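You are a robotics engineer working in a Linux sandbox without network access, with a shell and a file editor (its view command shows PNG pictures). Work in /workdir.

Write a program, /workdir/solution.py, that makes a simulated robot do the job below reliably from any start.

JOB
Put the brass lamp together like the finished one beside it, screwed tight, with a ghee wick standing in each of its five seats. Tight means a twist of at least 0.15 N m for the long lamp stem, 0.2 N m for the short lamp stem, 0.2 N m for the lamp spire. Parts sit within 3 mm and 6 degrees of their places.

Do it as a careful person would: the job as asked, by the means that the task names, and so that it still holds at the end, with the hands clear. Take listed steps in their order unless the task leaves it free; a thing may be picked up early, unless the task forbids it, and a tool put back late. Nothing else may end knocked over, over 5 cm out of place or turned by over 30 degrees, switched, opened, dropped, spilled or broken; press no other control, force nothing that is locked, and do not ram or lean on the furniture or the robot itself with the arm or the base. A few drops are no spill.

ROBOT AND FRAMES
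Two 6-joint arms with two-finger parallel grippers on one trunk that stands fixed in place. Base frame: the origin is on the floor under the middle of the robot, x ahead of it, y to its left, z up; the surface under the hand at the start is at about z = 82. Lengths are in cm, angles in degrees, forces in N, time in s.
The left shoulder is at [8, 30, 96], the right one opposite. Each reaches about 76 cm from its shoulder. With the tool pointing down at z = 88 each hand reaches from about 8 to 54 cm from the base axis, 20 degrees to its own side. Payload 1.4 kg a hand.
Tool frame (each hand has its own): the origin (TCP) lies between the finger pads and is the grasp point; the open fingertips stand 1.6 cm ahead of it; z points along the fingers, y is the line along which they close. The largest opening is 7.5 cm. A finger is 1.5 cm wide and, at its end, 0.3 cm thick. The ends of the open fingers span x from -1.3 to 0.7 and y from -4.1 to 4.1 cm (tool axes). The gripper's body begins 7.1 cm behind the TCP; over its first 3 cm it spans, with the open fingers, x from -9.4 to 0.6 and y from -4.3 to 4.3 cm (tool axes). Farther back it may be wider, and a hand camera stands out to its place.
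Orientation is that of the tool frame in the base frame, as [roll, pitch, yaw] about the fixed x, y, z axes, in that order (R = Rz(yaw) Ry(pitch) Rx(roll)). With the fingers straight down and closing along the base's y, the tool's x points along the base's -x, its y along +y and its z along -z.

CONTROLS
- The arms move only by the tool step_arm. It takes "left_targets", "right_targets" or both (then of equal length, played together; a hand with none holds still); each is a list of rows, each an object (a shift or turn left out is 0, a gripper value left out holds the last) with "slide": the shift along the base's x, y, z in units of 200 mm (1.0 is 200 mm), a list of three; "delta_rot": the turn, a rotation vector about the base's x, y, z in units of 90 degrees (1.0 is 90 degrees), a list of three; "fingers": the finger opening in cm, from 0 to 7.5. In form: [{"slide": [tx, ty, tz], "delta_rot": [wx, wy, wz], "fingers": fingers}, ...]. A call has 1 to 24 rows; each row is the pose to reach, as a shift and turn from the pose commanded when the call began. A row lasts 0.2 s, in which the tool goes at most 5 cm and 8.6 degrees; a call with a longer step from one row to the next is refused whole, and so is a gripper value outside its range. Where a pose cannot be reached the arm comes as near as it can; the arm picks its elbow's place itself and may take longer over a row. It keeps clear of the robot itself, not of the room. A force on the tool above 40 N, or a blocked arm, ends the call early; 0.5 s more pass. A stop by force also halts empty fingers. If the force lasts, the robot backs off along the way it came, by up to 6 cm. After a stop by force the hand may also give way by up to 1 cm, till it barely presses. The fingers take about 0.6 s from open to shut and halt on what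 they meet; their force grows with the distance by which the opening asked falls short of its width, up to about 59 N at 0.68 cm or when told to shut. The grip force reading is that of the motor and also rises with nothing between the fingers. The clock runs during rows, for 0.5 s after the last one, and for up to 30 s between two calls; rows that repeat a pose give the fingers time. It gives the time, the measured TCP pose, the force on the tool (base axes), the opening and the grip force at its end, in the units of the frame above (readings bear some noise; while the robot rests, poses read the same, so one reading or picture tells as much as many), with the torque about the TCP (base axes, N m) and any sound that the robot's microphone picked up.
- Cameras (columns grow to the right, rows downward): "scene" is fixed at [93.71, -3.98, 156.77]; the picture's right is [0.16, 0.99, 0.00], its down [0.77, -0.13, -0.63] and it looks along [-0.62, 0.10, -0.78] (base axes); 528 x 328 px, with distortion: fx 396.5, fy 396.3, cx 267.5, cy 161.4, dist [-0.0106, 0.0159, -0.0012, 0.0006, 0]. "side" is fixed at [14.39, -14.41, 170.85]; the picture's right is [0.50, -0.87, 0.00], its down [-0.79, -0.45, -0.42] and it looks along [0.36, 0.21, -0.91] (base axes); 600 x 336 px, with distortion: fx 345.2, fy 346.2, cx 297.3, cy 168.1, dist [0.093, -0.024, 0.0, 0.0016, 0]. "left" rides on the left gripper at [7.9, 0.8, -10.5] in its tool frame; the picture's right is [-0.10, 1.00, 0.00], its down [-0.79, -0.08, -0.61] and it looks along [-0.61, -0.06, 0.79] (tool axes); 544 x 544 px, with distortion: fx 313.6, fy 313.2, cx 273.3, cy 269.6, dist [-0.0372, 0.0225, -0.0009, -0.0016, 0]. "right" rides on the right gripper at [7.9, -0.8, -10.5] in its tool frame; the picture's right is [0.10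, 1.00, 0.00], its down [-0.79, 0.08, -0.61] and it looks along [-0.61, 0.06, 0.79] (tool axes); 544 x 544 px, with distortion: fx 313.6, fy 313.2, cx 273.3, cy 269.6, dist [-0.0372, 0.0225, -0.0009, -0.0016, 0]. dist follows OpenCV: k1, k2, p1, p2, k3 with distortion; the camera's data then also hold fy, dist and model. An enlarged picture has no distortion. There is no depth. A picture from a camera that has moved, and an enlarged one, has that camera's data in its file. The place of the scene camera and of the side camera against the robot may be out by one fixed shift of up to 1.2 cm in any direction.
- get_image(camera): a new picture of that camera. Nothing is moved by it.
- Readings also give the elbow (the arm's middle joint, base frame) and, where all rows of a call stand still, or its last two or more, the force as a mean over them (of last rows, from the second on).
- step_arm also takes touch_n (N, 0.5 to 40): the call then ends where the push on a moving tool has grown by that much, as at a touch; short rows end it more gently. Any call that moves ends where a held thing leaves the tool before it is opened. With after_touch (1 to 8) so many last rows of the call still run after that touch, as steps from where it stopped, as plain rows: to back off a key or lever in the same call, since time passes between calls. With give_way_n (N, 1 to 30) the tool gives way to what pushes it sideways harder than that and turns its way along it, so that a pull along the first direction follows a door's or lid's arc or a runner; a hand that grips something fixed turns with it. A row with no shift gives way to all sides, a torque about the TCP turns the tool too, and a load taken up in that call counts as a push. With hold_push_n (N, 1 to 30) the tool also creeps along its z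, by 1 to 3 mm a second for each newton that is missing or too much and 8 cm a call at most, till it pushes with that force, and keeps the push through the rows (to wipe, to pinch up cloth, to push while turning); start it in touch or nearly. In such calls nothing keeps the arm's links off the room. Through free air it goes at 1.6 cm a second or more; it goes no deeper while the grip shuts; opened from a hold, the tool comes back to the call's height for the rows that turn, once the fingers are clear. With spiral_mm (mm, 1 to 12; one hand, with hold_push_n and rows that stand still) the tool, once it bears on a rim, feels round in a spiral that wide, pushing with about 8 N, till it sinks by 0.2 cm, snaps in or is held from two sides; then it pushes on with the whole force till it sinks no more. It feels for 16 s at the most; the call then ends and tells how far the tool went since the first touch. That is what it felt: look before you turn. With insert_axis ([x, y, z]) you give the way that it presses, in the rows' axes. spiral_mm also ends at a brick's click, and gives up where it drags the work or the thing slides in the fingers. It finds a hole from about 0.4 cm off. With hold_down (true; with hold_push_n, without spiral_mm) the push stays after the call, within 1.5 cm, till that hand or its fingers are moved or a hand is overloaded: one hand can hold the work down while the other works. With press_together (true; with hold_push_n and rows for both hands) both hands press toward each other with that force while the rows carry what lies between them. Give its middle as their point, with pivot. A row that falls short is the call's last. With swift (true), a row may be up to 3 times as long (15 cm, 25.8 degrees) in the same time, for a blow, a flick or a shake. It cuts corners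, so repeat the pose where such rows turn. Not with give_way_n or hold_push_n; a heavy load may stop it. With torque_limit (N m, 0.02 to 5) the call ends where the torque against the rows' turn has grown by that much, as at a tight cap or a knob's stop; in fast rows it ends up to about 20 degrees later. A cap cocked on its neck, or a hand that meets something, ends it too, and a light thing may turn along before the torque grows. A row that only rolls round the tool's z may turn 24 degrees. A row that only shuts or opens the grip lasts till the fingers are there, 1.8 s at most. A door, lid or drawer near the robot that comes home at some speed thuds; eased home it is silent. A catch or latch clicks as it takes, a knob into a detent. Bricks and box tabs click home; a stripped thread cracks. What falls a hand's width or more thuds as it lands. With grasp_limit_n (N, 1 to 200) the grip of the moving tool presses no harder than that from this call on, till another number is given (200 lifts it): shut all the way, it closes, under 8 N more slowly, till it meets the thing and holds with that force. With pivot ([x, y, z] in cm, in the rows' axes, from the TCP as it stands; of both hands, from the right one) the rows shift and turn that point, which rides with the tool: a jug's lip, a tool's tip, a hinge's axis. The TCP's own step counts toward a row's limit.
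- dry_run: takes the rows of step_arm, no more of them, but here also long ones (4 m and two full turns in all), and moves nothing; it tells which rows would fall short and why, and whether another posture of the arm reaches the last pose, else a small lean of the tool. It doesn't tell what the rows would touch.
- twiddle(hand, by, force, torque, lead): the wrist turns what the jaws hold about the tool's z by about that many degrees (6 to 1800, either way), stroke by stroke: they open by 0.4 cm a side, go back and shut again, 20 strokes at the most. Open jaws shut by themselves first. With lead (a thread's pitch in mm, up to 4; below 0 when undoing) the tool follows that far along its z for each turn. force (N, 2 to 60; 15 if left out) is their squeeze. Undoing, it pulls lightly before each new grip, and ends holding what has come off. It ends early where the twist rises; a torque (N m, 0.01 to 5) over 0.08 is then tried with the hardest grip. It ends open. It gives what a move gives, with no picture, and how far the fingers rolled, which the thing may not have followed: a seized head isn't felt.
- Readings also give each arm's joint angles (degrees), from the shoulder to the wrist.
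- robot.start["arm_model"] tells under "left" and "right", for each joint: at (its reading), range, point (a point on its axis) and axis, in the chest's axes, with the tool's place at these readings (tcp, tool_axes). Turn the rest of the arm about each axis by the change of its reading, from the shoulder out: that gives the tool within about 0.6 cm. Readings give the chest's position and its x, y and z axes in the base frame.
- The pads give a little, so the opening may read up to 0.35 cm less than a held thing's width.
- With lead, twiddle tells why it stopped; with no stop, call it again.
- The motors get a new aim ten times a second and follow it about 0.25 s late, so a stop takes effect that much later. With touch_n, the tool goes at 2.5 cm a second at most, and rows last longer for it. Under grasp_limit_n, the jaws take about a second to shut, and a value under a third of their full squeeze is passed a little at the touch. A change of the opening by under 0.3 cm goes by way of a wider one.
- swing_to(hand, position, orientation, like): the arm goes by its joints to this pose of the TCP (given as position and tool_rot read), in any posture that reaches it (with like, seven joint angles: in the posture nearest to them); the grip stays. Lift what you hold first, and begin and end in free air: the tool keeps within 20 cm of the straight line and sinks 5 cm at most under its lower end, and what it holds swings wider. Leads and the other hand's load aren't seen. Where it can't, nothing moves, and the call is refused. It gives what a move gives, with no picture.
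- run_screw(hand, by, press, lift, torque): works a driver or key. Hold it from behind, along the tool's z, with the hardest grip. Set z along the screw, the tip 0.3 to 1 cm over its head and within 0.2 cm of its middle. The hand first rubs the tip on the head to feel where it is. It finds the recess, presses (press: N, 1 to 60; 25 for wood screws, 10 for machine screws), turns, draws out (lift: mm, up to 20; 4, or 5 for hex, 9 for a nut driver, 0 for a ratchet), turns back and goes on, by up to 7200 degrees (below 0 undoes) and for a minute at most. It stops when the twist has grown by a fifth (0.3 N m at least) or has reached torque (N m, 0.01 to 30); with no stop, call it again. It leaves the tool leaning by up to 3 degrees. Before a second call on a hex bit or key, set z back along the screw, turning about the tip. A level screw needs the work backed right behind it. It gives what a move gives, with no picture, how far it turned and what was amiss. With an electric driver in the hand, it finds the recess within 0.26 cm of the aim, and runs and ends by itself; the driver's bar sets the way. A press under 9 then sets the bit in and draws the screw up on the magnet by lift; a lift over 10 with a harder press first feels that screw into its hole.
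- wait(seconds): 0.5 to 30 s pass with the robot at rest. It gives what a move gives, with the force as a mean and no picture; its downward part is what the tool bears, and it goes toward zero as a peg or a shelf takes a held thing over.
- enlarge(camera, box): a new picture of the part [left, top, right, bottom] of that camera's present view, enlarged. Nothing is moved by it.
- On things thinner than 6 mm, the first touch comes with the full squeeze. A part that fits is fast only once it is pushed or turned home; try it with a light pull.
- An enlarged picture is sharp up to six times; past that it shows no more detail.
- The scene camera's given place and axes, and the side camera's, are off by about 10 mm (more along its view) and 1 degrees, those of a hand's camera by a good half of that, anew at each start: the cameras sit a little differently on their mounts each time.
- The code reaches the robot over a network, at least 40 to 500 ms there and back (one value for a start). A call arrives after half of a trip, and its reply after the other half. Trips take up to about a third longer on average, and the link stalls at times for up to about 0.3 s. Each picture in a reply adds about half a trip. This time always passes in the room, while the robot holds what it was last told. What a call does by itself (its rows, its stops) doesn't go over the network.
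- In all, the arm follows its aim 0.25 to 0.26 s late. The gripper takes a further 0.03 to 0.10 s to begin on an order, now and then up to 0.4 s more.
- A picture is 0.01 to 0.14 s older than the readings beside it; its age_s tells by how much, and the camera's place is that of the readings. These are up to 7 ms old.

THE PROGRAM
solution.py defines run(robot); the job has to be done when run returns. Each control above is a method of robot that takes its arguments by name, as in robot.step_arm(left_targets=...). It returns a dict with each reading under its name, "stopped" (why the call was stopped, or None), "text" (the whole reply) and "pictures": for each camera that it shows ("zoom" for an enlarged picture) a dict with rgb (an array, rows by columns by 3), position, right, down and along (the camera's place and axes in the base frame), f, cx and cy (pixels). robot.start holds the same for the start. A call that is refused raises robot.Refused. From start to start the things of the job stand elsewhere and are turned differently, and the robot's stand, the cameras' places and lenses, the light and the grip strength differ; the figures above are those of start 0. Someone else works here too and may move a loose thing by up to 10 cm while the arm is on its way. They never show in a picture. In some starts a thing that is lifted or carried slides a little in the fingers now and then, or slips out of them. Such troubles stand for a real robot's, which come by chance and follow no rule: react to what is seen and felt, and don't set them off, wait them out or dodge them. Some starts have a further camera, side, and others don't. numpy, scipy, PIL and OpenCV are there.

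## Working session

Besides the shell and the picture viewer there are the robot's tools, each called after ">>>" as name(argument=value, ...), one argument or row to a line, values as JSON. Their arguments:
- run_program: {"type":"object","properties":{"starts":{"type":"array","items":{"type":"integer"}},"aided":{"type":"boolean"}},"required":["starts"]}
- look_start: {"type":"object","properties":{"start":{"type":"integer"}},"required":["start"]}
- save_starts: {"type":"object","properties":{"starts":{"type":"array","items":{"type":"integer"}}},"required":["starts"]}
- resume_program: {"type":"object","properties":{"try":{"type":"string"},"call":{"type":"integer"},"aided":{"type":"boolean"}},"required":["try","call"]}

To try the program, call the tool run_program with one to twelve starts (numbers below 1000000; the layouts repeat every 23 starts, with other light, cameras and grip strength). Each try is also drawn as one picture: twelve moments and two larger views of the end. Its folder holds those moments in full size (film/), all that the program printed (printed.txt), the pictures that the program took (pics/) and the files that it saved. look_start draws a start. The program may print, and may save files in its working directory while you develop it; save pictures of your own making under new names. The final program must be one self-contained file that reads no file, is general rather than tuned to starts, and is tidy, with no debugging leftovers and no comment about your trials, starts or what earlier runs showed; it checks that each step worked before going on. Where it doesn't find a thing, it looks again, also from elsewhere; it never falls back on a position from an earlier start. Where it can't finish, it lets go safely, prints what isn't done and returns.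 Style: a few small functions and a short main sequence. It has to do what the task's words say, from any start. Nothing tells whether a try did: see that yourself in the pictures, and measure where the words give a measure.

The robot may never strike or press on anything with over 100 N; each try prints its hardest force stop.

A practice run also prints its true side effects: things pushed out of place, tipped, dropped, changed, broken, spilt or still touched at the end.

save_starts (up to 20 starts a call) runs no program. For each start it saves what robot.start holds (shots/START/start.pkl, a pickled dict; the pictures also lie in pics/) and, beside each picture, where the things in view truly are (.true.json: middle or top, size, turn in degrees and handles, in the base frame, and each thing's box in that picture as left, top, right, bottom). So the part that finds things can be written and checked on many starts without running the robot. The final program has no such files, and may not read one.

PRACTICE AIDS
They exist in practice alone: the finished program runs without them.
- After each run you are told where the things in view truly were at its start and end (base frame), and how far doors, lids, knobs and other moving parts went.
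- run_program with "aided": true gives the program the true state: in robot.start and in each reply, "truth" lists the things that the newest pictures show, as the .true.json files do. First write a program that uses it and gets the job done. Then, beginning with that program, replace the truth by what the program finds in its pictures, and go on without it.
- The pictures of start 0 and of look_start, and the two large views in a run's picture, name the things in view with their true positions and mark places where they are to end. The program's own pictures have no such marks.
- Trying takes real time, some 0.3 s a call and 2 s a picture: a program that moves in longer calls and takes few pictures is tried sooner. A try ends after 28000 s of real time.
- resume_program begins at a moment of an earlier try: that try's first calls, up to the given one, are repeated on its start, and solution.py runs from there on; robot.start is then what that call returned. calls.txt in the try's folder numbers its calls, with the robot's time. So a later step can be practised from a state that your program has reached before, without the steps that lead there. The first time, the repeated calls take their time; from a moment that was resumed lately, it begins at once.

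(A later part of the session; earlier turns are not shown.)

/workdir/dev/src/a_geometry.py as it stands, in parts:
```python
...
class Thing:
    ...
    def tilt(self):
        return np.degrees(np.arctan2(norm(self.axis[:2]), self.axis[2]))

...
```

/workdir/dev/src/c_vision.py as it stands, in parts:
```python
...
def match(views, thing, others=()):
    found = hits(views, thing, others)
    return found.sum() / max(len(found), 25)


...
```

>>> run_program(
  starts=[50,59,67],
  aided=true,
)

```text
start 50: the program ran to its end; ended at 730 s after 426 calls; force stops 0; side effects: none; picture: runs/018_start50/film.png
truly, at the start (base frame, cm): lamp foot middle [47.4, 19.1, 84.2], turned -10.0 degrees; lamp collar middle [47.5, -14.0, 83.6], turned -90.0 degrees; oil dish middle [50.9, -2.2, 84.2], turned -70.0 degrees; ghee wick middle [29.1, 4.3, 82.8], turned -24.0 degrees; ghee wick middle [35.0, -1.0, 84.5], turned -90.0 degrees; ghee wick middle [31.2, -3.1, 83.6], turned -155.0 degrees; ghee wick middle [30.9, -11.8, 83.9], turned 70.0 degrees; ghee wick middle [33.6, -17.9, 84.5], turned 175.0 degrees; long lamp stem middle [56.5, -14.8, 87.7], turned -90.0 degrees; short lamp stem middle [36.6, 10.6, 86.3], turned -96.0 degrees; lamp spire middle [41.0, 2.0, 86.4], turned -90.0 degrees; finished brass lamp middle [51.0, 45.3, 95.1], turned -93.0 degrees; lamp board middle [46.5, -6.0, 82.4], turned -90.0 degrees; milk pan middle [70.0, -34.0, 86.9], turned -110.0 degrees; garlic bulb middle [51.0, -60.0, 84.6], turned -50.0 degrees; left burner knob middle [71.6, 37.0, 87.3], turned to 0.0 degrees (shut 0.0, open 180.0)
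truly, at the end (base frame, cm): lamp foot middle [47.2, 20.2, 84.2], turned -63.0 degrees; lamp collar middle [47.7, -14.1, 83.6], turned -90.0 degrees; oil dish middle [50.9, -2.2, 84.2], turned -70.0 degrees; ghee wick middle [29.1, 4.3, 82.8], turned -24.0 degrees; ghee wick middle [35.0, -1.0, 84.5], turned -90.0 degrees; ghee wick middle [31.2, -3.1, 83.6], turned -155.0 degrees; ghee wick middle [30.9, -11.8, 83.9], turned 70.0 degrees; ghee wick middle [33.6, -17.9, 84.5], turned 175.0 degrees; long lamp stem middle [47.2, 20.2, 90.1], turned -90.0 degrees; short lamp stem middle [36.6, 10.6, 86.3], turned -96.0 degrees; lamp spire middle [41.0, 2.0, 86.4], turned -90.0 degrees; lamp board middle [46.5, -6.0, 82.4], turned -90.0 degrees; right burner knob middle [71.6, 5.9, 87.3], turned to 0.0 degrees (shut 0.0, open 180.0); milk pan middle [70.0, -34.0, 86.9], turned -110.0 degrees; onion middle [48.0, -53.0, 85.9], turned -90.0 degrees; ginger root middle [41.0, -59.0, 83.4], turned -10.0 degrees
truly, parts that move: left burner knob turns from 0 (shut) to 180 (open) degrees: 0 at the start, 0 to 0 on the way, 0 at the end; right store cupboard door turns from 0 (shut) to 108 (open) degrees: 0 at the start, 0 to 0 on the way, 0 at the end; right burner knob turns from 0 (shut) to 180 (open) degrees: 0 at the start, 0 to 0 on the way, 0 at the end; left store cupboard door turns from 0 (shut) to 108 (open) degrees: 0 at the start, 0 to 0 on the way, 0 at the end; lighter button slides from 0 (shut) to 14 (open) mm: -0 at the start, -0 to -0 on the way, -0 at the end
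302 Trouble: the collar did not go into its place
426 Trouble: the collar did not go into its place

start 59: the program ran to its end; ended at 1518 s after 856 calls; force stops 0; side effects: none; picture: runs/018_start59/film.png
truly, at the start (base frame, cm): lamp foot middle [46.2, 28.0, 84.2], turned -179.0 degrees; lamp collar middle [47.5, -9.0, 83.6], turned -90.0 degrees; oil dish middle [50.9, 2.8, 84.2], turned -70.0 degrees; ghee wick middle [30.5, 16.4, 83.6], turned 30.0 degrees; ghee wick middle [33.1, 7.6, 84.5], turned -33.0 degrees; ghee wick middle [29.3, -0.4, 83.6], turned -5.0 degrees; ghee wick middle [33.3, -7.3, 84.5], turned -105.0 degrees; ghee wick middle [36.8, -16.4, 82.8], turned 169.0 degrees; long lamp stem middle [56.5, -9.8, 87.7], turned -90.0 degrees; short lamp stem middle [36.1, 19.7, 86.3], turned 177.0 degrees; lamp spire middle [36.4, 13.9, 85.5], turned -98.0 degrees; onion middle [48.0, -48.0, 85.9], turned -90.0 degrees; finished brass lamp middle [51.7, 50.1, 95.1], turned -62.0 degrees; lamp board middle [46.5, -1.0, 82.4], turned -90.0 degrees; milk pan middle [70.0, -29.0, 86.9], turned -110.0 degrees; left burner knob middle [71.6, 42.0, 87.3], turned to 0.0 degrees (shut 0.0, open 180.0)
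truly, at the end (base frame, cm): lamp foot middle [47.0, 30.8, 84.2], turned 77.0 degrees; lamp collar middle [47.1, 30.8, 93.0], turned -88.0 degrees; oil dish middle [47.2, 30.2, 99.8], turned 17.0 degrees; ghee wick middle [51.6, 30.7, 100.8], turned -22.0 degrees; ghee wick middle [48.6, 35.2, 100.8], turned 4.0 degrees; ghee wick middle [41.6, 31.3, 100.2], turned 3.0 degrees; ghee wick middle [41.3, 32.8, 100.6], turned 27.0 degrees; ghee wick middle [36.8, -16.4, 82.8], turned 169.0 degrees; long lamp stem middle [47.0, 30.8, 90.1], turned -177.0 degrees; short lamp stem middle [47.0, 30.8, 98.0], turned 131.0 degrees; lamp spire middle [47.0, 30.8, 104.6], turned -106.0 degrees; finished brass lamp middle [51.7, 50.1, 95.1], turned -62.0 degrees; onion middle [48.0, -48.0, 85.9], turned -90.0 degrees; left burner knob middle [71.6, 42.0, 87.3], turned to 0.0 degrees (shut 0.0, open 180.0); lamp board middle [46.5, -1.0, 82.4], turned -90.0 degrees; lighter button middle [76.7, 26.8, 91.6], slid to -0.0 (shut 0.0, open 1.4)
truly, parts that move: left burner knob turns from 0 (shut) to 180 (open) degrees: 0 at the start, 0 to 0 on the way, 0 at the end; right burner knob turns from 0 (shut) to 180 (open) degrees: 0 at the start, 0 to 0 on the way, 0 at the end; lighter button slides from 0 (shut) to 14 (open) mm: -0 at the start, -0 to -0 on the way, -0 at the end; left store cupboard door turns from 0 (shut) to 108 (open) degrees: 0 at the start, 0 to 0 on the way, 0 at the end; right store cupboard door turns from 0 (shut) to 108 (open) degrees: 0 at the start, 0 to 0 on the way, 0 at the end
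731 Trouble: a wick has left its seat
[855] STOPPED stopped in row 5 (left hand): the held thing left the tool; the commanded pose is now the measured one
856 Trouble: the left arm was stopped: stopped in row 5 (left hand): the held thing left the tool; the commanded pose is now the measured one

start 67: the program ran to its end; ended at 1556 s after 849 calls; force stops 0; side effects: none; picture: runs/018_start67/film.png
truly, at the start (base frame, cm): lamp foot middle [40.7, 21.6, 84.2], turned 144.0 degrees; lamp collar middle [47.5, -14.0, 83.6], turned -90.0 degrees; oil dish middle [55.3, 0.3, 84.2], turned 94.0 degrees; ghee wick middle [36.8, 10.8, 83.6], turned -7.0 degrees; ghee wick middle [38.5, 2.2, 84.5], turned -12.0 degrees; ghee wick middle [35.0, -6.0, 84.5], turned -90.0 degrees; ghee wick middle [38.1, -13.6, 84.5], turned 119.0 degrees; ghee wick middle [30.6, -24.4, 83.6], turned 57.0 degrees; long lamp stem middle [59.1, -14.1, 87.7], turned 101.0 degrees; short lamp stem middle [41.0, -6.5, 87.2], turned -90.0 degrees; lamp spire middle [33.1, 4.2, 86.4], turned 75.0 degrees; finished brass lamp middle [49.5, 39.3, 95.1], turned -88.0 degrees; onion middle [48.0, -53.0, 85.9], turned -90.0 degrees; lamp board middle [46.5, -6.0, 82.4], turned -90.0 degrees; ginger root middle [41.0, -59.0, 83.4], turned -10.0 degrees; garlic bulb middle [51.0, -60.0, 84.6], turned -50.0 degrees
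truly, at the end (base frame, cm): lamp foot middle [43.1, 26.2, 84.2], turned -139.0 degrees; lamp collar middle [43.1, 26.3, 93.0], turned 71.0 degrees; oil dish middle [43.2, 25.4, 99.8], turned 8.0 degrees; ghee wick middle [47.6, 25.3, 100.8], turned -71.0 degrees; ghee wick middle [39.1, 24.2, 100.8], turned 46.0 degrees; ghee wick middle [40.0, 29.5, 100.8], turned -66.0 degrees; ghee wick middle [45.4, 30.2, 100.8], turned 144.0 degrees; ghee wick middle [43.7, 21.6, 100.8], turned 144.0 degrees; long lamp stem middle [43.1, 26.2, 90.1], turned -138.0 degrees; short lamp stem middle [43.1, 26.2, 98.0], turned 14.0 degrees; lamp spire middle [43.1, 26.2, 104.6], turned -22.0 degrees; finished brass lamp middle [49.8, 39.1, 95.1], turned -84.0 degrees; lamp board middle [46.5, -6.0, 82.4], turned -90.0 degrees; onion middle [48.0, -53.0, 85.9], turned -90.0 degrees; ginger root middle [41.0, -59.0, 83.4], turned -10.0 degrees
truly, parts that move: right burner knob turns from 0 (shut) to 180 (open) degrees: 0 at the start, 0 to 0 on the way, 0 at the end; right store cupboard door turns from 0 (shut) to 108 (open) degrees: 0 at the start, 0 to 0 on the way, 0 at the end; left burner knob turns from 0 (shut) to 180 (open) degrees: 0 at the start, 0 to 0 on the way, 0 at the end; lighter button slides from 0 (shut) to 14 (open) mm: -0 at the start, -0 to -0 on the way, -0 at the end; left store cupboard door turns from 0 (shut) to 108 (open) degrees: 0 at the start, 0 to 0 on the way, 0 at the end
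[46] STOPPED stopped in row 7 (right hand): the held thing left the tool; the commanded pose is now the measured one
47 Trouble: the right arm was stopped: stopped in row 7 (right hand): the held thing left the tool; the commanded pose is now the measured one
The lamp is put together and its wicks are set.
```

View /workdir/runs/018_start67/film.png

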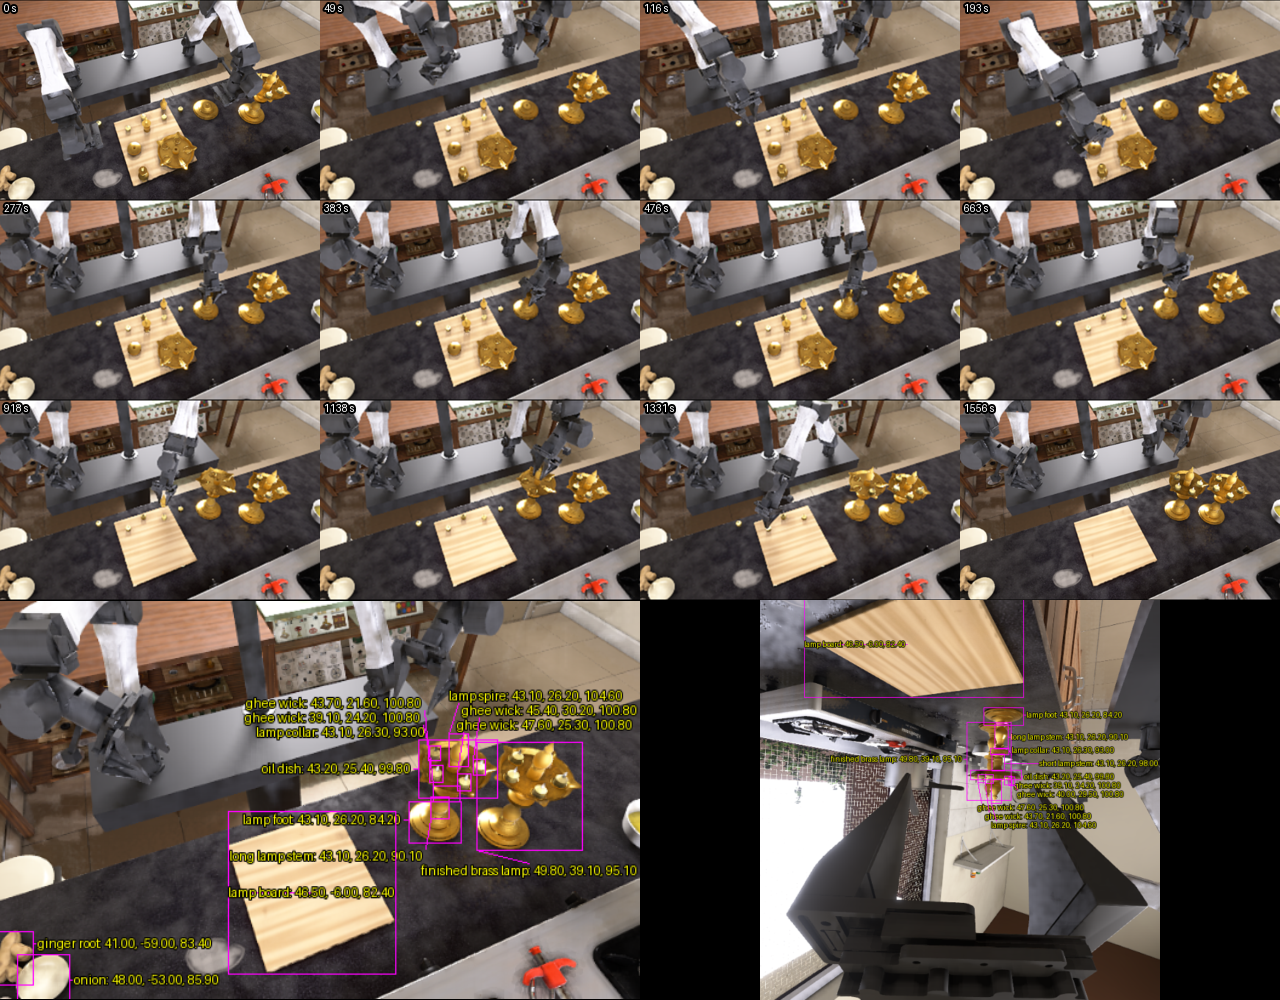

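```bash
cd /workdir/runs; cat > /workdir/dev/lg.sh <<'EOF'
#!/bin/bash
# lg.sh run from to
awk -v a=$2 -v b=$3 'match($0,/^\[[0-9]+\]/){n=substr($0,2,RLENGTH-2)+0} n>=a&&n<=b' /workdir/runs/$1/log.txt | sed -E 's/\| lamp m([0-9\/]+) d[0-9.]+ (\[[^]]*\]) tilt[0-9.]+( e\[[^]]*\])?( dt-?[0-9]+)?/| L m\1 \2\3/; s/look (.) tip [0-9.]+ [0-9.]+ /\1/; s/ trim\[.*//; s/ +/ /g' | cut -c1-${4:-190}
EOF
chmod +x /workdir/dev/lg.sh; /workdir/dev/lg.sh 018_start50 190 300; grep -h END 018*/log.txt
```

```text
[190] -> grip w3.62 f54.8 at[ 0.13 -0.07 -0.05]
[193] -> stroke 0.08 long stem [([47.0, 19.8, 90.1], 32.0, 0, 85.2)] | foot [([47.0, 19.8, 84.2], -10.0, 0, 82.0)]
[195] l| L m80 [48.07 23.05 82. ] e[1.07 3.25 0. ] | long m82 d0.10 [48.03 23.05 85.14] tilt0.5 e[ 1.07 3.24 -0.11] dt1
[196] -> grip w3.65 f54.9 at[-0.01 0.01 0.09]
[199] -> stroke 0.44 long stem [([46.9, 20.1, 90.1], -60.0, 0, 85.2)] | foot [([46.9, 20.1, 84.2], -32.0, 0, 82.0)]
[201] l| L m76 [48.04 23.22 82. ] e[1.14 3.12 0. ] | long m83 d0.06 [47.95 23.27 85.11] tilt0.5 e[ 1.09 3.18 -0.14] dt1
[203] -> grip w3.65 f54.6 at[-0.31 0.01 0.06]
[206] -> stroke 0.41 long stem [([47.0, 20.2, 90.1], -90.0, 0, 85.2)] | foot [([47.0, 20.2, 84.2], -63.0, 0, 82.0)]
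[211] l| L m69/56/24 [48.1 23.1 82. ] e[1.1 2.9 0. ] | long m85/84/83 d0.39 [48.16 23.07 85.14] tilt0.8 e[ 1.12 2.92 -0.11] dt1
[211] STATE mount t395 cpu117 real495
[211] mount collar
[211] STATE move t395 cpu118 real496
[211] carry_out collar left take[ 0.95 -83. 40. 40. ] leave[ 1.58 -13.05 40. 40. ] to [48.1 23.1 92.22] tilt0
[213] l| colla m91 d0.03 [ 49.02 -11.29 82.9 ] tilt0.0 e[1.52 2.71 0.05] dt0
[215] l| colla m97 d0.04 [ 48.99 -11.25 82.9 ] tilt0.0 e[1.49 2.75 0.05] dt0
[217] l| colla m96 d0.00 [ 48.99 -11.26 82.9 ] tilt0.0 e[1.49 2.74 0.05] dt0
[221] -> grip w5.27 f54.7 at[-0.13 -0.07 0.87]
[222] -> pick_up w5.27 F[-5. 3.1 -4.6] short[-0.06 -0.85 -1.37 0.97 -0. -0.01] sag[-0. -0.83 -0.51 -1.12 -0.48 0. ] [ 49. -11.25 84.77] e[1.6 2.65 0.22] dt0
[222] STATE fit t416 cpu120 real524
[222] fit_on [ 0. 0. 10.22] 2.68
[226] l| colla m43/51/90 d0.52 [47.93 22.95 97.09] tilt10.2 e[1.18 2.97 0.32] dt9 | L m76/69/44 [48.17 23.08 82. ] e[1.17 2.88 0. ] hold[-0.31 0.14 0.52]
[232] l| colla m42/64/54 d0.16 [48.31 23.17 95.18] tilt6.1 e[1.23 2.96 0.22] dt-4 | L m76/63/44 [48.19 23.07 82. ] e[1.19 2.87 0. ] hold[-0.33 0.12 0.58]
[237] l| colla m42/73/60 d0.28 [48.05 22.79 95.34] tilt2.0 e[1.17 2.9 0.29] dt-7 | L m74/63/45 [48.2 23.06 82. ] e[1.2 2.86 0. ] hold[-0.25 0.08 0.49]
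[242] l| colla m46/63/55 d0.10 [48.22 22.97 95.07] tilt0.7 e[1.23 2.88 0.32] dt-8 | L m72/64/44 [48.2 23.05 82. ] e[1.2 2.85 0. ] hold[-0.28 0.09 0.51]
[246] l| colla m43/58/55 d0.14 [48.2 23.02 94.2 ] tilt1.7 e[1.22 2.82 0.25] dt-8 | L m73/64/41 [48.2 23.05 82. ] e[1.2 2.85 0. ] hold[-0.27 0.08 0.53]
[250] l| colla m46/72/53 d0.11 [48.28 23.03 93.69] tilt3.2 e[1.24 2.84 0.24] dt-6 | L m71/62/35 [48.21 23.05 82. ] e[1.21 2.85 0. ] hold[-0.29 0.1 0.52]
[254] l| colla m35/67/54 d0.11 [48.25 23.02 93.64] tilt2.2 e[1.23 2.83 0.28] dt-7 | L m73/60/34 [48.22 23.04 82. ] e[1.22 2.84 0. ] hold[-0.28 0.09 0.51]
[258] l| colla m38/64/56 d0.09 [48.29 23.04 93.57] tilt1.9 e[1.27 2.85 0.22] dt-7 | L m72/59/35 [48.23 23.05 82. ] e[1.23 2.85 0. ] hold[-0.28 0.11 0.53]
[262] l| colla m36/61/60 d0.11 [48.3 23.03 93.53] tilt2.2 e[1.27 2.84 0.28] dt-7 | L m73/62/32 [48.25 23.05 82. ] e[1.25 2.85 0. ] hold[-0.28 0.09 0.53]
[266] l| colla m35/60/53 d0.02 [48.3 23.01 93.48] tilt2.3 e[1.17 2.82 0.23] dt-7 | L m70/63/30 [48.28 23.03 82. ] e[1.28 2.83 0. ] hold[-0.25 0.08 0.49]
[270] l| colla m46/53/54 d0.04 [48.32 23.02 93.39] tilt0.6 e[1.22 2.93 0.24] dt-8 | L m70/61/28 [48.29 23.03 82. ] e[1.19 2.83 0. ] hold[-0.26 0.1 0.53]
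[274] l| colla m44/62/62 d0.09 [48.36 23.04 93.3 ] tilt1.0 e[1.26 2.92 0.25] dt-8 | L m72/62/29 [48.31 23.04 82. ] e[1.21 2.84 0. ] hold[-0.26 0.08 0.58]
[278] l| colla m42/62/55 d0.07 [48.39 23.03 92.59] tilt0.7 e[1.29 2.94 0.24] dt-7 | L m71/59/24 [48.32 23.04 82. ] e[1.22 2.84 0. ] hold[-0.27 0.09 0.59]
[282] l| colla m38/57/58 d0.16 [48.4 23.03 92.58] tilt0.6 e[1.29 2.94 0.23] dt-7 | L m70/60/26 [48.33 23.05 82. ] e[1.23 2.85 0. ] hold[-0.26 0.09 0.59]
[286] l| colla m39/60/53 d0.05 [48.41 23.03 92.59] tilt0.7 e[1.2 2.94 0.14] dt-7 | L m71/59/25 [48.34 23.05 82. ] e[1.24 2.95 0. ] hold[-0.26 0.09 0.59]
[290] l| colla m42/65/57 d0.01 [48.43 23.05 92.59] tilt0.7 e[1.22 2.95 0.14] dt-7 | L m71/60/26 [48.35 23.05 82. ] e[1.25 2.95 0. ] hold[-0.27 0.09 0.61]
[293] put_down 
[295] l| colla m97 d0.50 [ 48.7 -11.09 84.61] tilt2.9 e[1.51 2.85 0.06] dt1 hold[-0.07 0.01 0.71]
[297] l| colla m98 d0.35 [ 48.89 -11.06 83.02] tilt2.2 e[1.5 2.86 0.06] dt0 hold[-0.04 0.02 0.67]
[426] END t730 cpu296 real1085
[856] END t1518 cpu522 real2451
[849] END t1556 cpu586 real2481
```

```bash
cd /workdir/dev; ./lg.sh 018_start67 35 900 150 | grep -E "stroke|TROUBLE|STATE (mount|wick)|yaw|turn_lamp|carry_out|pick_up" | sed -E 's/-> stroke //; s/, 84.2\]//; s/, 0, 82.0\)\]//' | awk '!/^\[[0-9]+\] -?0\.[01][0-9]? / || NR%5==0' 
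```

```text
[35] STATE mount t66 cpu76 real141
[35] carry_out long stem right take[ 1.6 16.43 36. 36. ] leave[ 1.6 16.11 36. 36. ] to [ 36.87 -21.94 82. ] tilt0
[45] -> pick_up w3.68 F[-5.2 -0.6 -8.1] short[ 0. -1.22 -0.65 0.03 -0.01 0.03] sag[ 0. -1.53 -0.97 -1.87 -0.04 -0.01] [ 59.26 -15.11 84.82] e[ 0.4 -0.
[47] TROUBLE the right arm was stopped: stopped in row 7 (right hand): the held thing left the tool; the commanded pose is now the measured one ['atte
[83] STATE mount t160 cpu129 real271
[83] carry_out long stem right take[ 1.6 16.7 36. 36. ] leave[ 1.6 16.13 36. 36. ] to [ 36.88 -21.92 82. ] tilt0
[93] -> pick_up w3.61 F[ 4.1 1.1 -5.9] short[-0.04 -1.38 -0.08 0.39 -0.07 -0.01] sag[ 0. -1.51 -0.97 -1.91 -0.02 -0.01] [ 58.51 -15.04 85.15] e[ 0.4 -
[102] carry_out long stem left take[ 1.6 -59.15 36. 36. ] leave[ 1.6 -13.09 36. 36. ] to [41.12 20.79 85.8 ] tilt0
[117] -> pick_up w3.67 F[-2.1 3.9 -7. ] short[-0.06 -1.87 1.27 -1.02 0.1 -0.3 ] sag[-0. -1.66 -1.04 -2.3 -0.19 -0.06] [ 37.16 -22.14 84.66] e[ 0.26 -1
[172] 0.03 long stem [([40.7, 21.6, 90.6], 25.0, 0, 85.8)] | foot [([40.7, 21.6, 144.0
[207] 0.08 long stem [([40.5, 21.7, 90.4], 143.0, 0, 85.5)] | foot [([40.5, 21.7, 144.0
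[240] 0.01 long stem [([40.4, 21.8, 90.1], -103.0, 0, 85.3)] | foot [([40.4, 21.8, 144.0
[248] 0.46 long stem [([40.4, 21.9, 90.1], 140.0, 0, 85.2)] | foot [([40.4, 21.9, 140.0
[255] 0.39 long stem [([40.4, 21.9, 90.1], 113.0, 0, 85.2)] | foot [([40.4, 21.9, 113.0
[260] STATE mount t489 cpu195 real647
[260] carry_out collar left take[ 1.51 -64.71 36. 36. ] leave[ 1.6 -12.28 36. 36. ] to [40.74 21.39 92.22] tilt0
[273] -> pick_up w5.26 F[ 12.4 -10.2 -2.1] short[-0.16 -1.89 1.79 -1.28 -0.27 -0.44] sag[-0. -0.83 -0.51 -1.11 -0.26 -0.02] [ 48.14 -15.03 85.55] e[ 0
[314] STATE mount t563 cpu232 real767
[314] carry_out short stem left take[ 1.55 -28.2 36. 36. ] leave[ 1.6 -12.61 36. 36. ] to [40.82 21.16 94.34] tilt0
[326] -> pick_up w3.46 F[ 2.2 -3.1 -5.3] short[-0.03 -1.72 0.6 -0.61 0.03 -0.23] sag[-0. -0.7 -0.5 -1.12 0.1 -0.03] [41.74 -7.55 85.15] e[ 0.52 -0.94 
[374] 0.07 short stem [([40.4, 21.9, 98.5], 43.0, 0, 94.2)] | foot [([40.4, 21.9, 113.0
[408] 0.1 short stem [([40.5, 22.0, 98.3], 155.0, 0, 94.0)] | foot [([40.5, 22.0, 113.0
[439] 0.32 short stem [([40.5, 22.1, 98.0], -91.0, 0, 93.7)] | foot [([40.5, 22.1, 111.0
[446] 0.37 short stem [([40.9, 22.7, 98.0], 153.0, 0, 93.7)] | foot [([40.9, 22.7, -2.0
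[452] 0.42 short stem [([41.0, 22.9, 98.0], 120.0, 0, 93.7)] | foot [([41.0, 22.9, -34.0
[457] STATE mount t837 cpu291 real1172
[457] carry_out dish left take[ 1.6 -31.38 36. 36. ] leave[ 1.56 -10.76 36. 36. ] to [41.28 22.23 98.56] tilt0
[467] -> pick_up w2.41 F[ 8.8 -6.1 -8.3] short[-0.13 -1.9 1.62 -0.87 0.25 -0.22] sag[-0. -2.56 -1.68 -3.76 -0.26 -0.08] [55.44 -0.78 85.54] e[ 0.53 -0
[500] STATE mount t898 cpu324 real1267
[500] carry_out spire left take[ 1.58 -43.52 40. 40. ] leave[ 1.58 -10.92 40. 40. ] to [ 41.23 22.14 101.78] tilt0
[512] -> pick_up w2.96 F[-0.7 -0.6 -7.4] short[ 0.06 -0.97 -0.16 -0.02 -0.24 -0.09] sag[-0. -0.51 -0.49 -1.3 -0.08 -0.03] [33.63 3.2 85.15] e[ 0.31 -0
[555] 0.03 spire [([41.0, 22.9, 105.1], -133.0, 0, 101.6)] | foot [([41.0, 22.9, -34.0
[588] 0.08 spire [([41.0, 22.9, 104.8], -20.0, 0, 101.3)] | foot [([41.0, 22.9, -34.0
[621] 0.2 spire [([41.0, 23.1, 104.6], 94.0, 0, 101.1)] | foot [([41.0, 23.1, -36.0
[627] 0.3 spire [([41.7, 23.8, 104.6], -24.0, 0, 101.1)] | foot [([41.7, 23.8, -145.0
[633] 0.32 spire [([42.3, 24.7, 104.6], -141.0, 0, 101.1)] | foot [([42.3, 24.7, 100.0
[639] 0.38 spire [([42.6, 25.3, 104.6], 101.0, 0, 101.1)] | foot [([42.6, 25.3, -17.0
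[646] 0.35 spire [([42.9, 25.6, 104.6], 66.0, 0, 101.1)] | foot [([42.9, 25.6, -52.0
[648] find_yaw 4
[651] -> find_yaw -139 dish [([43.6, 25.7, 99.8], 95.0, 0, 98.5)]
[654] STATE wick t1201 cpu402 real1850
[654] carry_out wick left take[ 1.58 -31.66 40. 40. ] leave[ 0.61 -7.97 40. 40. ] to [44.17 29.48 99.18] tilt0
[663] -> pick_up w0.42 F[-0.6 -1.4 -2.5] short[-0.12 -1.04 0.07 -0.29 -0.02 -0.09] sag[-0. -0. -0. -0. -0. -0.] [37.3 10.09 84.02] e[ 0.51 -0.72 0.07]
[691] STATE wick t1275 cpu443 real1977
[691] turn_lamp 
[709] 0.34 spire [([43.1, 26.2, 104.6], -22.0, 0, 101.1)] | foot [([43.1, 26.2, -139.0
[711] find_yaw 131
[714] -> find_yaw 134 dish [([43.2, 25.4, 99.8], 8.0, 0, 98.5)]
[714] carry_out wick left take[ 1.55 -53.74 48. 48. ] leave[ 0.59 -25.98 48. 48. ] to [45.37 29.49 99.18] tilt0
[725] -> pick_up w0.38 F[-3.1 4.1 -2.4] short[-0.23 -1.02 -0.2 -0.34 -0. -0.27] sag[-0. -0. -0. -0. -0. -0.] [ 38.85 -14.62 85.08] e[ 0.44 -1.02 -0.17
[746] STATE wick t1368 cpu486 real2120
[746] carry_out wick left take[ 1.54 -51.22 52. 52. ] leave[ 1.08 -26.84 52. 52. ] to [40.03 28.9 99.18] tilt0
[757] -> pick_up w0.41 F[-0.6 -0.1 -5.3] short[-0.29 -0.8 -0.01 -0.74 0.17 -0.34] sag[-0. -0. -0. -0. -0. -0.] [35.53 -6.9 84.96] e[ 0.43 -1. 0.11] dt
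[776] STATE wick t1418 cpu513 real2221
[776] carry_out wick left take[ 1.55 -40.44 48. 48. ] leave[ 1.19 17.8 48. 48. ] to [39.03 23.56 99.18] tilt0
[786] -> pick_up w0.4 F[ 1.6 0. -2.7] short[ 0.02 -0.89 -0.32 0.07 -0.24 -0.18] sag[-0. -0. -0. -0. -0. -0.] [39.57 1.45 84.97] e[ 0.76 -0.95 0.02] dt
[806] STATE wick t1468 cpu541 real2325
[806] carry_out wick left take[ 1.51 -74.82 52. 52. ] leave[ 0.54 15.14 52. 52. ] to [43.79 21.01 99.18] tilt0
[817] -> pick_up w0.41 F[-0.5 0.8 -3.4] short[-0.25 -1.06 -0.54 0.07 -0.15 -0.3 ] sag[-0. -0. -0. -0. -0. -0.] [ 31.25 -25.62 83.98] e[ 0.45 -1.32 0.0
```

```bash
cd /workdir/dev; ./lg.sh 018_start59 610 900 170 | grep -v -E "STATE|free_hand"
```

```text
[611] l| wick m96 d0.02 [30.34 18.91 82. ] tilt0.0 e[-0.16 2.51 0.05] dt0
[613] l| wick m92 d0.01 [30.34 18.92 82. ] tilt0.0 e[-0.16 2.52 0.05] dt0
[616] -> grip w0.31 f55.6 at[ 0.22 -0.14 0.83]
[617] -> pick_up w0.37 F[-0.5 0.6 -4.2] short[ 0.05 -0.63 -0.72 0.67 -0.01 0.02] sag[-0. -0. -0. -0. 0. 0.] [30.56 18.95 84.08] e[-0.15 2.45 -0.07] dt-1
[617] fit_on [ 4.62 0. 17.18] 0.35
[621] l| wick m90/94/48 d0.16 [ 49.56 36.28 100.93] tilt1.2 e[0.29 2.2 0.08] dt0 | L m78/70/65 [47.27 32.26 82. ] e[0.17 2.26 0. ] hold[ 0.23 -0. 0.71]
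[627] l| wick m77/94/32 d0.06 [49.62 36.23 99.78] tilt0.9 e[0.2 2.14 0.03] dt1 | L m79/71/66 [47.27 32.25 82. ] e[0.17 2.25 0. ] hold[0.24 0. 0.7 ]
[631] l| wick m70/95/28 d0.11 [49.77 36.19 99.29] tilt0.4 e[0.27 2.2 0.04] dt0 | L m79/71/66 [47.28 32.25 82. ] e[0.18 2.25 0. ] hold[0.23 0. 0.69]
[637] l| L m70/71/62 [47.28 32.26 82. ] e[0.18 2.26 0. ] | wick m70/91/16 d0.03 [49.76 36.2 99.29] tilt0.1 e[0.27 2.19 0.14] dt0
[637] set_wick 
[637] turn_lamp 
[639] l| spire m79 d0.12 [ 47.39 32.23 101.18] tilt0.0 e[0.29 2.23 0.08] dt0
[641] l| spire m94 d0.01 [ 47.4 32.23 101.18] tilt0.0 e[0.3 2.23 0.08] dt0
[643] l| spire m71 d0.02 [ 47.38 32.22 101.18] tilt0.0 e[0.28 2.22 0.08] dt0
[648] l| L m73 [47.28 32.26 82. ] e[0.18 2.26 0. ] | spire m86 d0.07 [ 47.42 32.26 101.22] tilt0.3 e[0.31 2.28 0.12] dt0
[649] -> grip w2.95 f55.8 at[0.02 0.01 0.29]
[652] -> stroke 0.4 spire [([47.4, 30.7, 104.6], -105.0, 0, 101.1)] | foot [([47.4, 30.7, 84.2], 79.0, 0, 82.0)]
[654] find_yaw -9
[657] look l tip 0.53 0.2
[657] -> find_yaw 0 dish [([47.6, 30.1, 99.8], 19.0, 0, 98.5)]
[657] carry_out wick left take[ 1.52 -40.77 56. 56. ] leave[ 0.59 -3.51 56. 56. ] to [48.88 37.08 99.18] tilt0
[659] l| wick m78 d0.15 [32.81 9.82 82.9 ] tilt0.0 e[-0.29 2.22 0.05] dt0
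[661] l| wick m77 d0.12 [32.8 9.7 82.9] tilt0.0 e[-0.3 2.1 0.05] dt0
[663] l| wick m77 d0.04 [32.83 9.73 82.9 ] tilt0.0 e[-0.27 2.13 0.05] dt0
[666] -> grip w0.44 f3.6 at[-0.03 -0.03 0.82]
[667] -> pick_up w0.44 F[ 2.2 -1.7 -3.5] short[-0.11 -0.73 -0.85 1.02 -0.09 -0.01] sag[-0. -0. -0. -0. -0. 0.] [32.93 9.73 85.09] e[-0.28 2.14 -0.06] dt-0
[667] fit_on [ 1.43 4.39 17.18] 0.35
[671] l| wick m91/87/36 d0.16 [ 48.61 36.98 101.03] tilt2.1 e[0.27 2.08 0.08] dt2 | L m71/69/63 [47.52 32.85 82. ] e[0.12 2.15 0. ] hold[-0.08 -0.04 0.84]
[677] l| wick m78/82/36 d0.11 [48.93 37.16 99.85] tilt0.4 e[0.24 2.16 0.1 ] dt-2 | L m71/72/61 [47.54 32.93 82. ] e[0.14 2.23 0. ] hold[-0.05 -0.06 0.84]
[685] l| wick m80/90/40 d0.10 [48.86 37.45 99.96] tilt0.2 e[0.26 2.25 0.01] dt-3 | L m71/71/64 [47.55 32.97 82. ] e[0.15 2.27 0. ] hold[-0.04 -0.06 0.88]
[689] l| wick m81/86/44 d0.08 [48.87 37.45 99.96] tilt0.3 e[0.27 2.24 0.01] dt-3 | L m74/70/63 [47.55 32.98 82. ] e[0.15 2.28 0. ] hold[-0.04 -0.06 0.86]
[693] l| wick m80/80/16 d0.09 [49. 37.46 99.25] tilt0.8 e[0.22 2.26 0. ] dt-0 | L m74/71/60 [47.55 32.98 82. ] e[0.15 2.28 0. ] hold[-0.02 -0.06 0.82]
[699] l| L m76/70/65 [47.55 32.99 82. ] e[0.15 2.29 0. ] | wick m81/95/20 d0.03 [49.05 37.43 99.27] tilt0.2 e[0.24 2.23 0.12] dt0
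[699] set_wick 
[699] carry_out wick left take[ 1.55 -53.65 48. 48. ] leave[ 1.22 -31.87 48. 48. ] to [43.8 35.68 99.18] tilt0
[701] l| wick m97 d0.15 [28.92 1.85 82. ] tilt0.0 e[-0.38 2.25 0.05] dt0
[703] l| wick m97 d0.09 [28.87 1.93 82. ] tilt0.0 e[-0.43 2.33 0.05] dt0
[705] l| wick m89 d0.09 [28.85 2.02 82. ] tilt0.0 e[-0.45 2.42 0.05] dt0
[709] -> grip w0.3 f56.0 at[ 0.09 -0.04 0.83]
[710] -> pick_up w0.35 F[-0.4 0.4 -5. ] short[-0.14 -0.98 -0.8 1.25 -0.05 0.05] sag[-0. -0. -0. -0. -0. 0.] [28.99 1.92 84.15] e[-0.42 2.44 -0. ] dt-0
[710] fit_on [-3.74 2.72 17.18] 0.35
[714] l| wick m74/89/74 d0.33 [ 43.78 35.49 101.4 ] tilt1.8 e[0.22 2.26 0.05] dt2 | L m73/72/65 [47.55 32.96 82. ] e[0.15 2.26 0. ] hold[ 0.09 -0.07 0.81]
[721] l| wick m89/85/80 d0.02 [43.78 35.63 99.97] tilt1.2 e[0.26 2.25 0.12] dt-1 | L m73/72/54 [47.56 32.93 82. ] e[0.16 2.23 0. ] hold[ 0.07 -0.04 0.84]
[725] l| wick m74/86/59 d0.04 [43.9 35.63 99.26] tilt1.3 e[0.21 2.27 0.11] dt1 | L m71/72/64 [47.55 32.93 82. ] e[0.15 2.23 0. ] hold[ 0.13 -0.04 0.82]
[731] l| L m74/70/63 [47.56 32.96 82. ] e[0.16 2.26 0. ] | wick m72/81/74 d0.07 [43.95 35.66 99.26] tilt1.2 e[0.24 2.29 0.11] dt1
[731] TROUBLE a wick has left its seat ['attempt', 'assemble', 'set_wick', 'join']
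[732] survey 
[763] -> survey 11 views lost ['wick'] 
 lamp m67 [47.52 32.94 82. ] tilt0 e[0.12 2.24 0. ] dt0 
 finis m55 [52.87 52.61 82. ] tilt0 e[ 0.55 2.18 -0. ] dt0 
 wick m93 [ 36.12 -12.77 83.63] tilt119 e[-0.79 2.18 0.04] dt2 
 wick m69 [32.67 -4.95 82.9 ] tilt0 e[-0.63 2.35 0.05] dt0
[763] set_wick 
[763] carry_out wick left take[ 1.55 -55. 48. 48. ] leave[ 1.22 -31.98 48. 48. ] to [43.78 35.65 99.18] tilt0
[765] l| wick m77 d0.16 [32.74 -5.1 82.9 ] tilt0.0 e[-0.56 2.2 0.05] dt0
[767] l| wick m88 d0.06 [32.74 -5.16 82.9 ] tilt0.0 e[-0.56 2.14 0.05] dt0
[769] l| wick m84 d0.39 [33.01 -5.44 82.9 ] tilt0.0 e[-0.29 1.86 0.05] dt0
[773] -> grip w0.39 f9.1 at[-0.06 0.03 0.79]
[774] -> pick_up w0.39 F[ 2.6 -3.2 -3.4] short[-0.23 -1.02 -0.36 0.36 0.17 -0.04] sag[-0. -0. -0. -0. -0. 0.] [33.12 -5.57 85.09] e[-0.18 1.94 -0.06] dt0
[774] fit_on [-3.74 2.72 17.18] 0.35
[778] l| wick m66/98/84 d0.53 [ 43.4 35.2 101.58] tilt1.0 e[0.23 2.21 0.03] dt-1 | L m67/72/67 [47.53 32.94 82. ] e[0.13 2.24 0. ] hold[ 0.04 -0.06 0.44]
[793] l| wick m87/62/31 d0.77 [ 44.22 35.6 101.56] tilt3.1 e[0.09 2.34 0.2 ] dt-18 | L m69/72/66 [47.53 32.96 82. ] e[0.13 2.26 0. ] hold[ 0.1 0. -0.02]
[808] l| wick m61/24/39 d2.49 [42.74 36.87 99.62] tilt19.6 e[-0.41 2.37 0.08] dt-6 | L m60/70/39 [47.44 33. 82. ] e[0.24 2.2 0. ] hold[ 4. 0.46 -0.16]
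[824] l| wick m36/26/31 d0.95 [42.71 36.51 99.67] tilt18.9 e[-0.24 1.9 0.23] dt6 | L m61/72/53 [47.3 33.03 82. ] e[0.2 2.33 0. ] hold[ 3.34 0.27 -0.64]
[839] l| wick m39/27/31 d3.14 [41.68 34.05 99.71] tilt21.5 e[-1.13 -0.58 0.14] dt-5 | L m55/71/57 [47.24 33.03 82. ] e[0.14 2.23 0. ] hold[ 3.1 -2.59 -0.97]
[854] l| wick m0/47/32 d3.01 [41.83 33.53 99.72] tilt32.0 e[-0.46 -0.68 0.02] dt8 | L m64/69/61 [47.21 33.03 82. ] e[0.21 2.23 0. ] hold[ 1.27 -2.82 1.55]
[856] TROUBLE the left arm was stopped: stopped in row 5 (left hand): the held thing left the tool; the commanded pose is now the measured one ['attempt', 'assemble', 'se
[856] END t1518 cpu522 real2451
```

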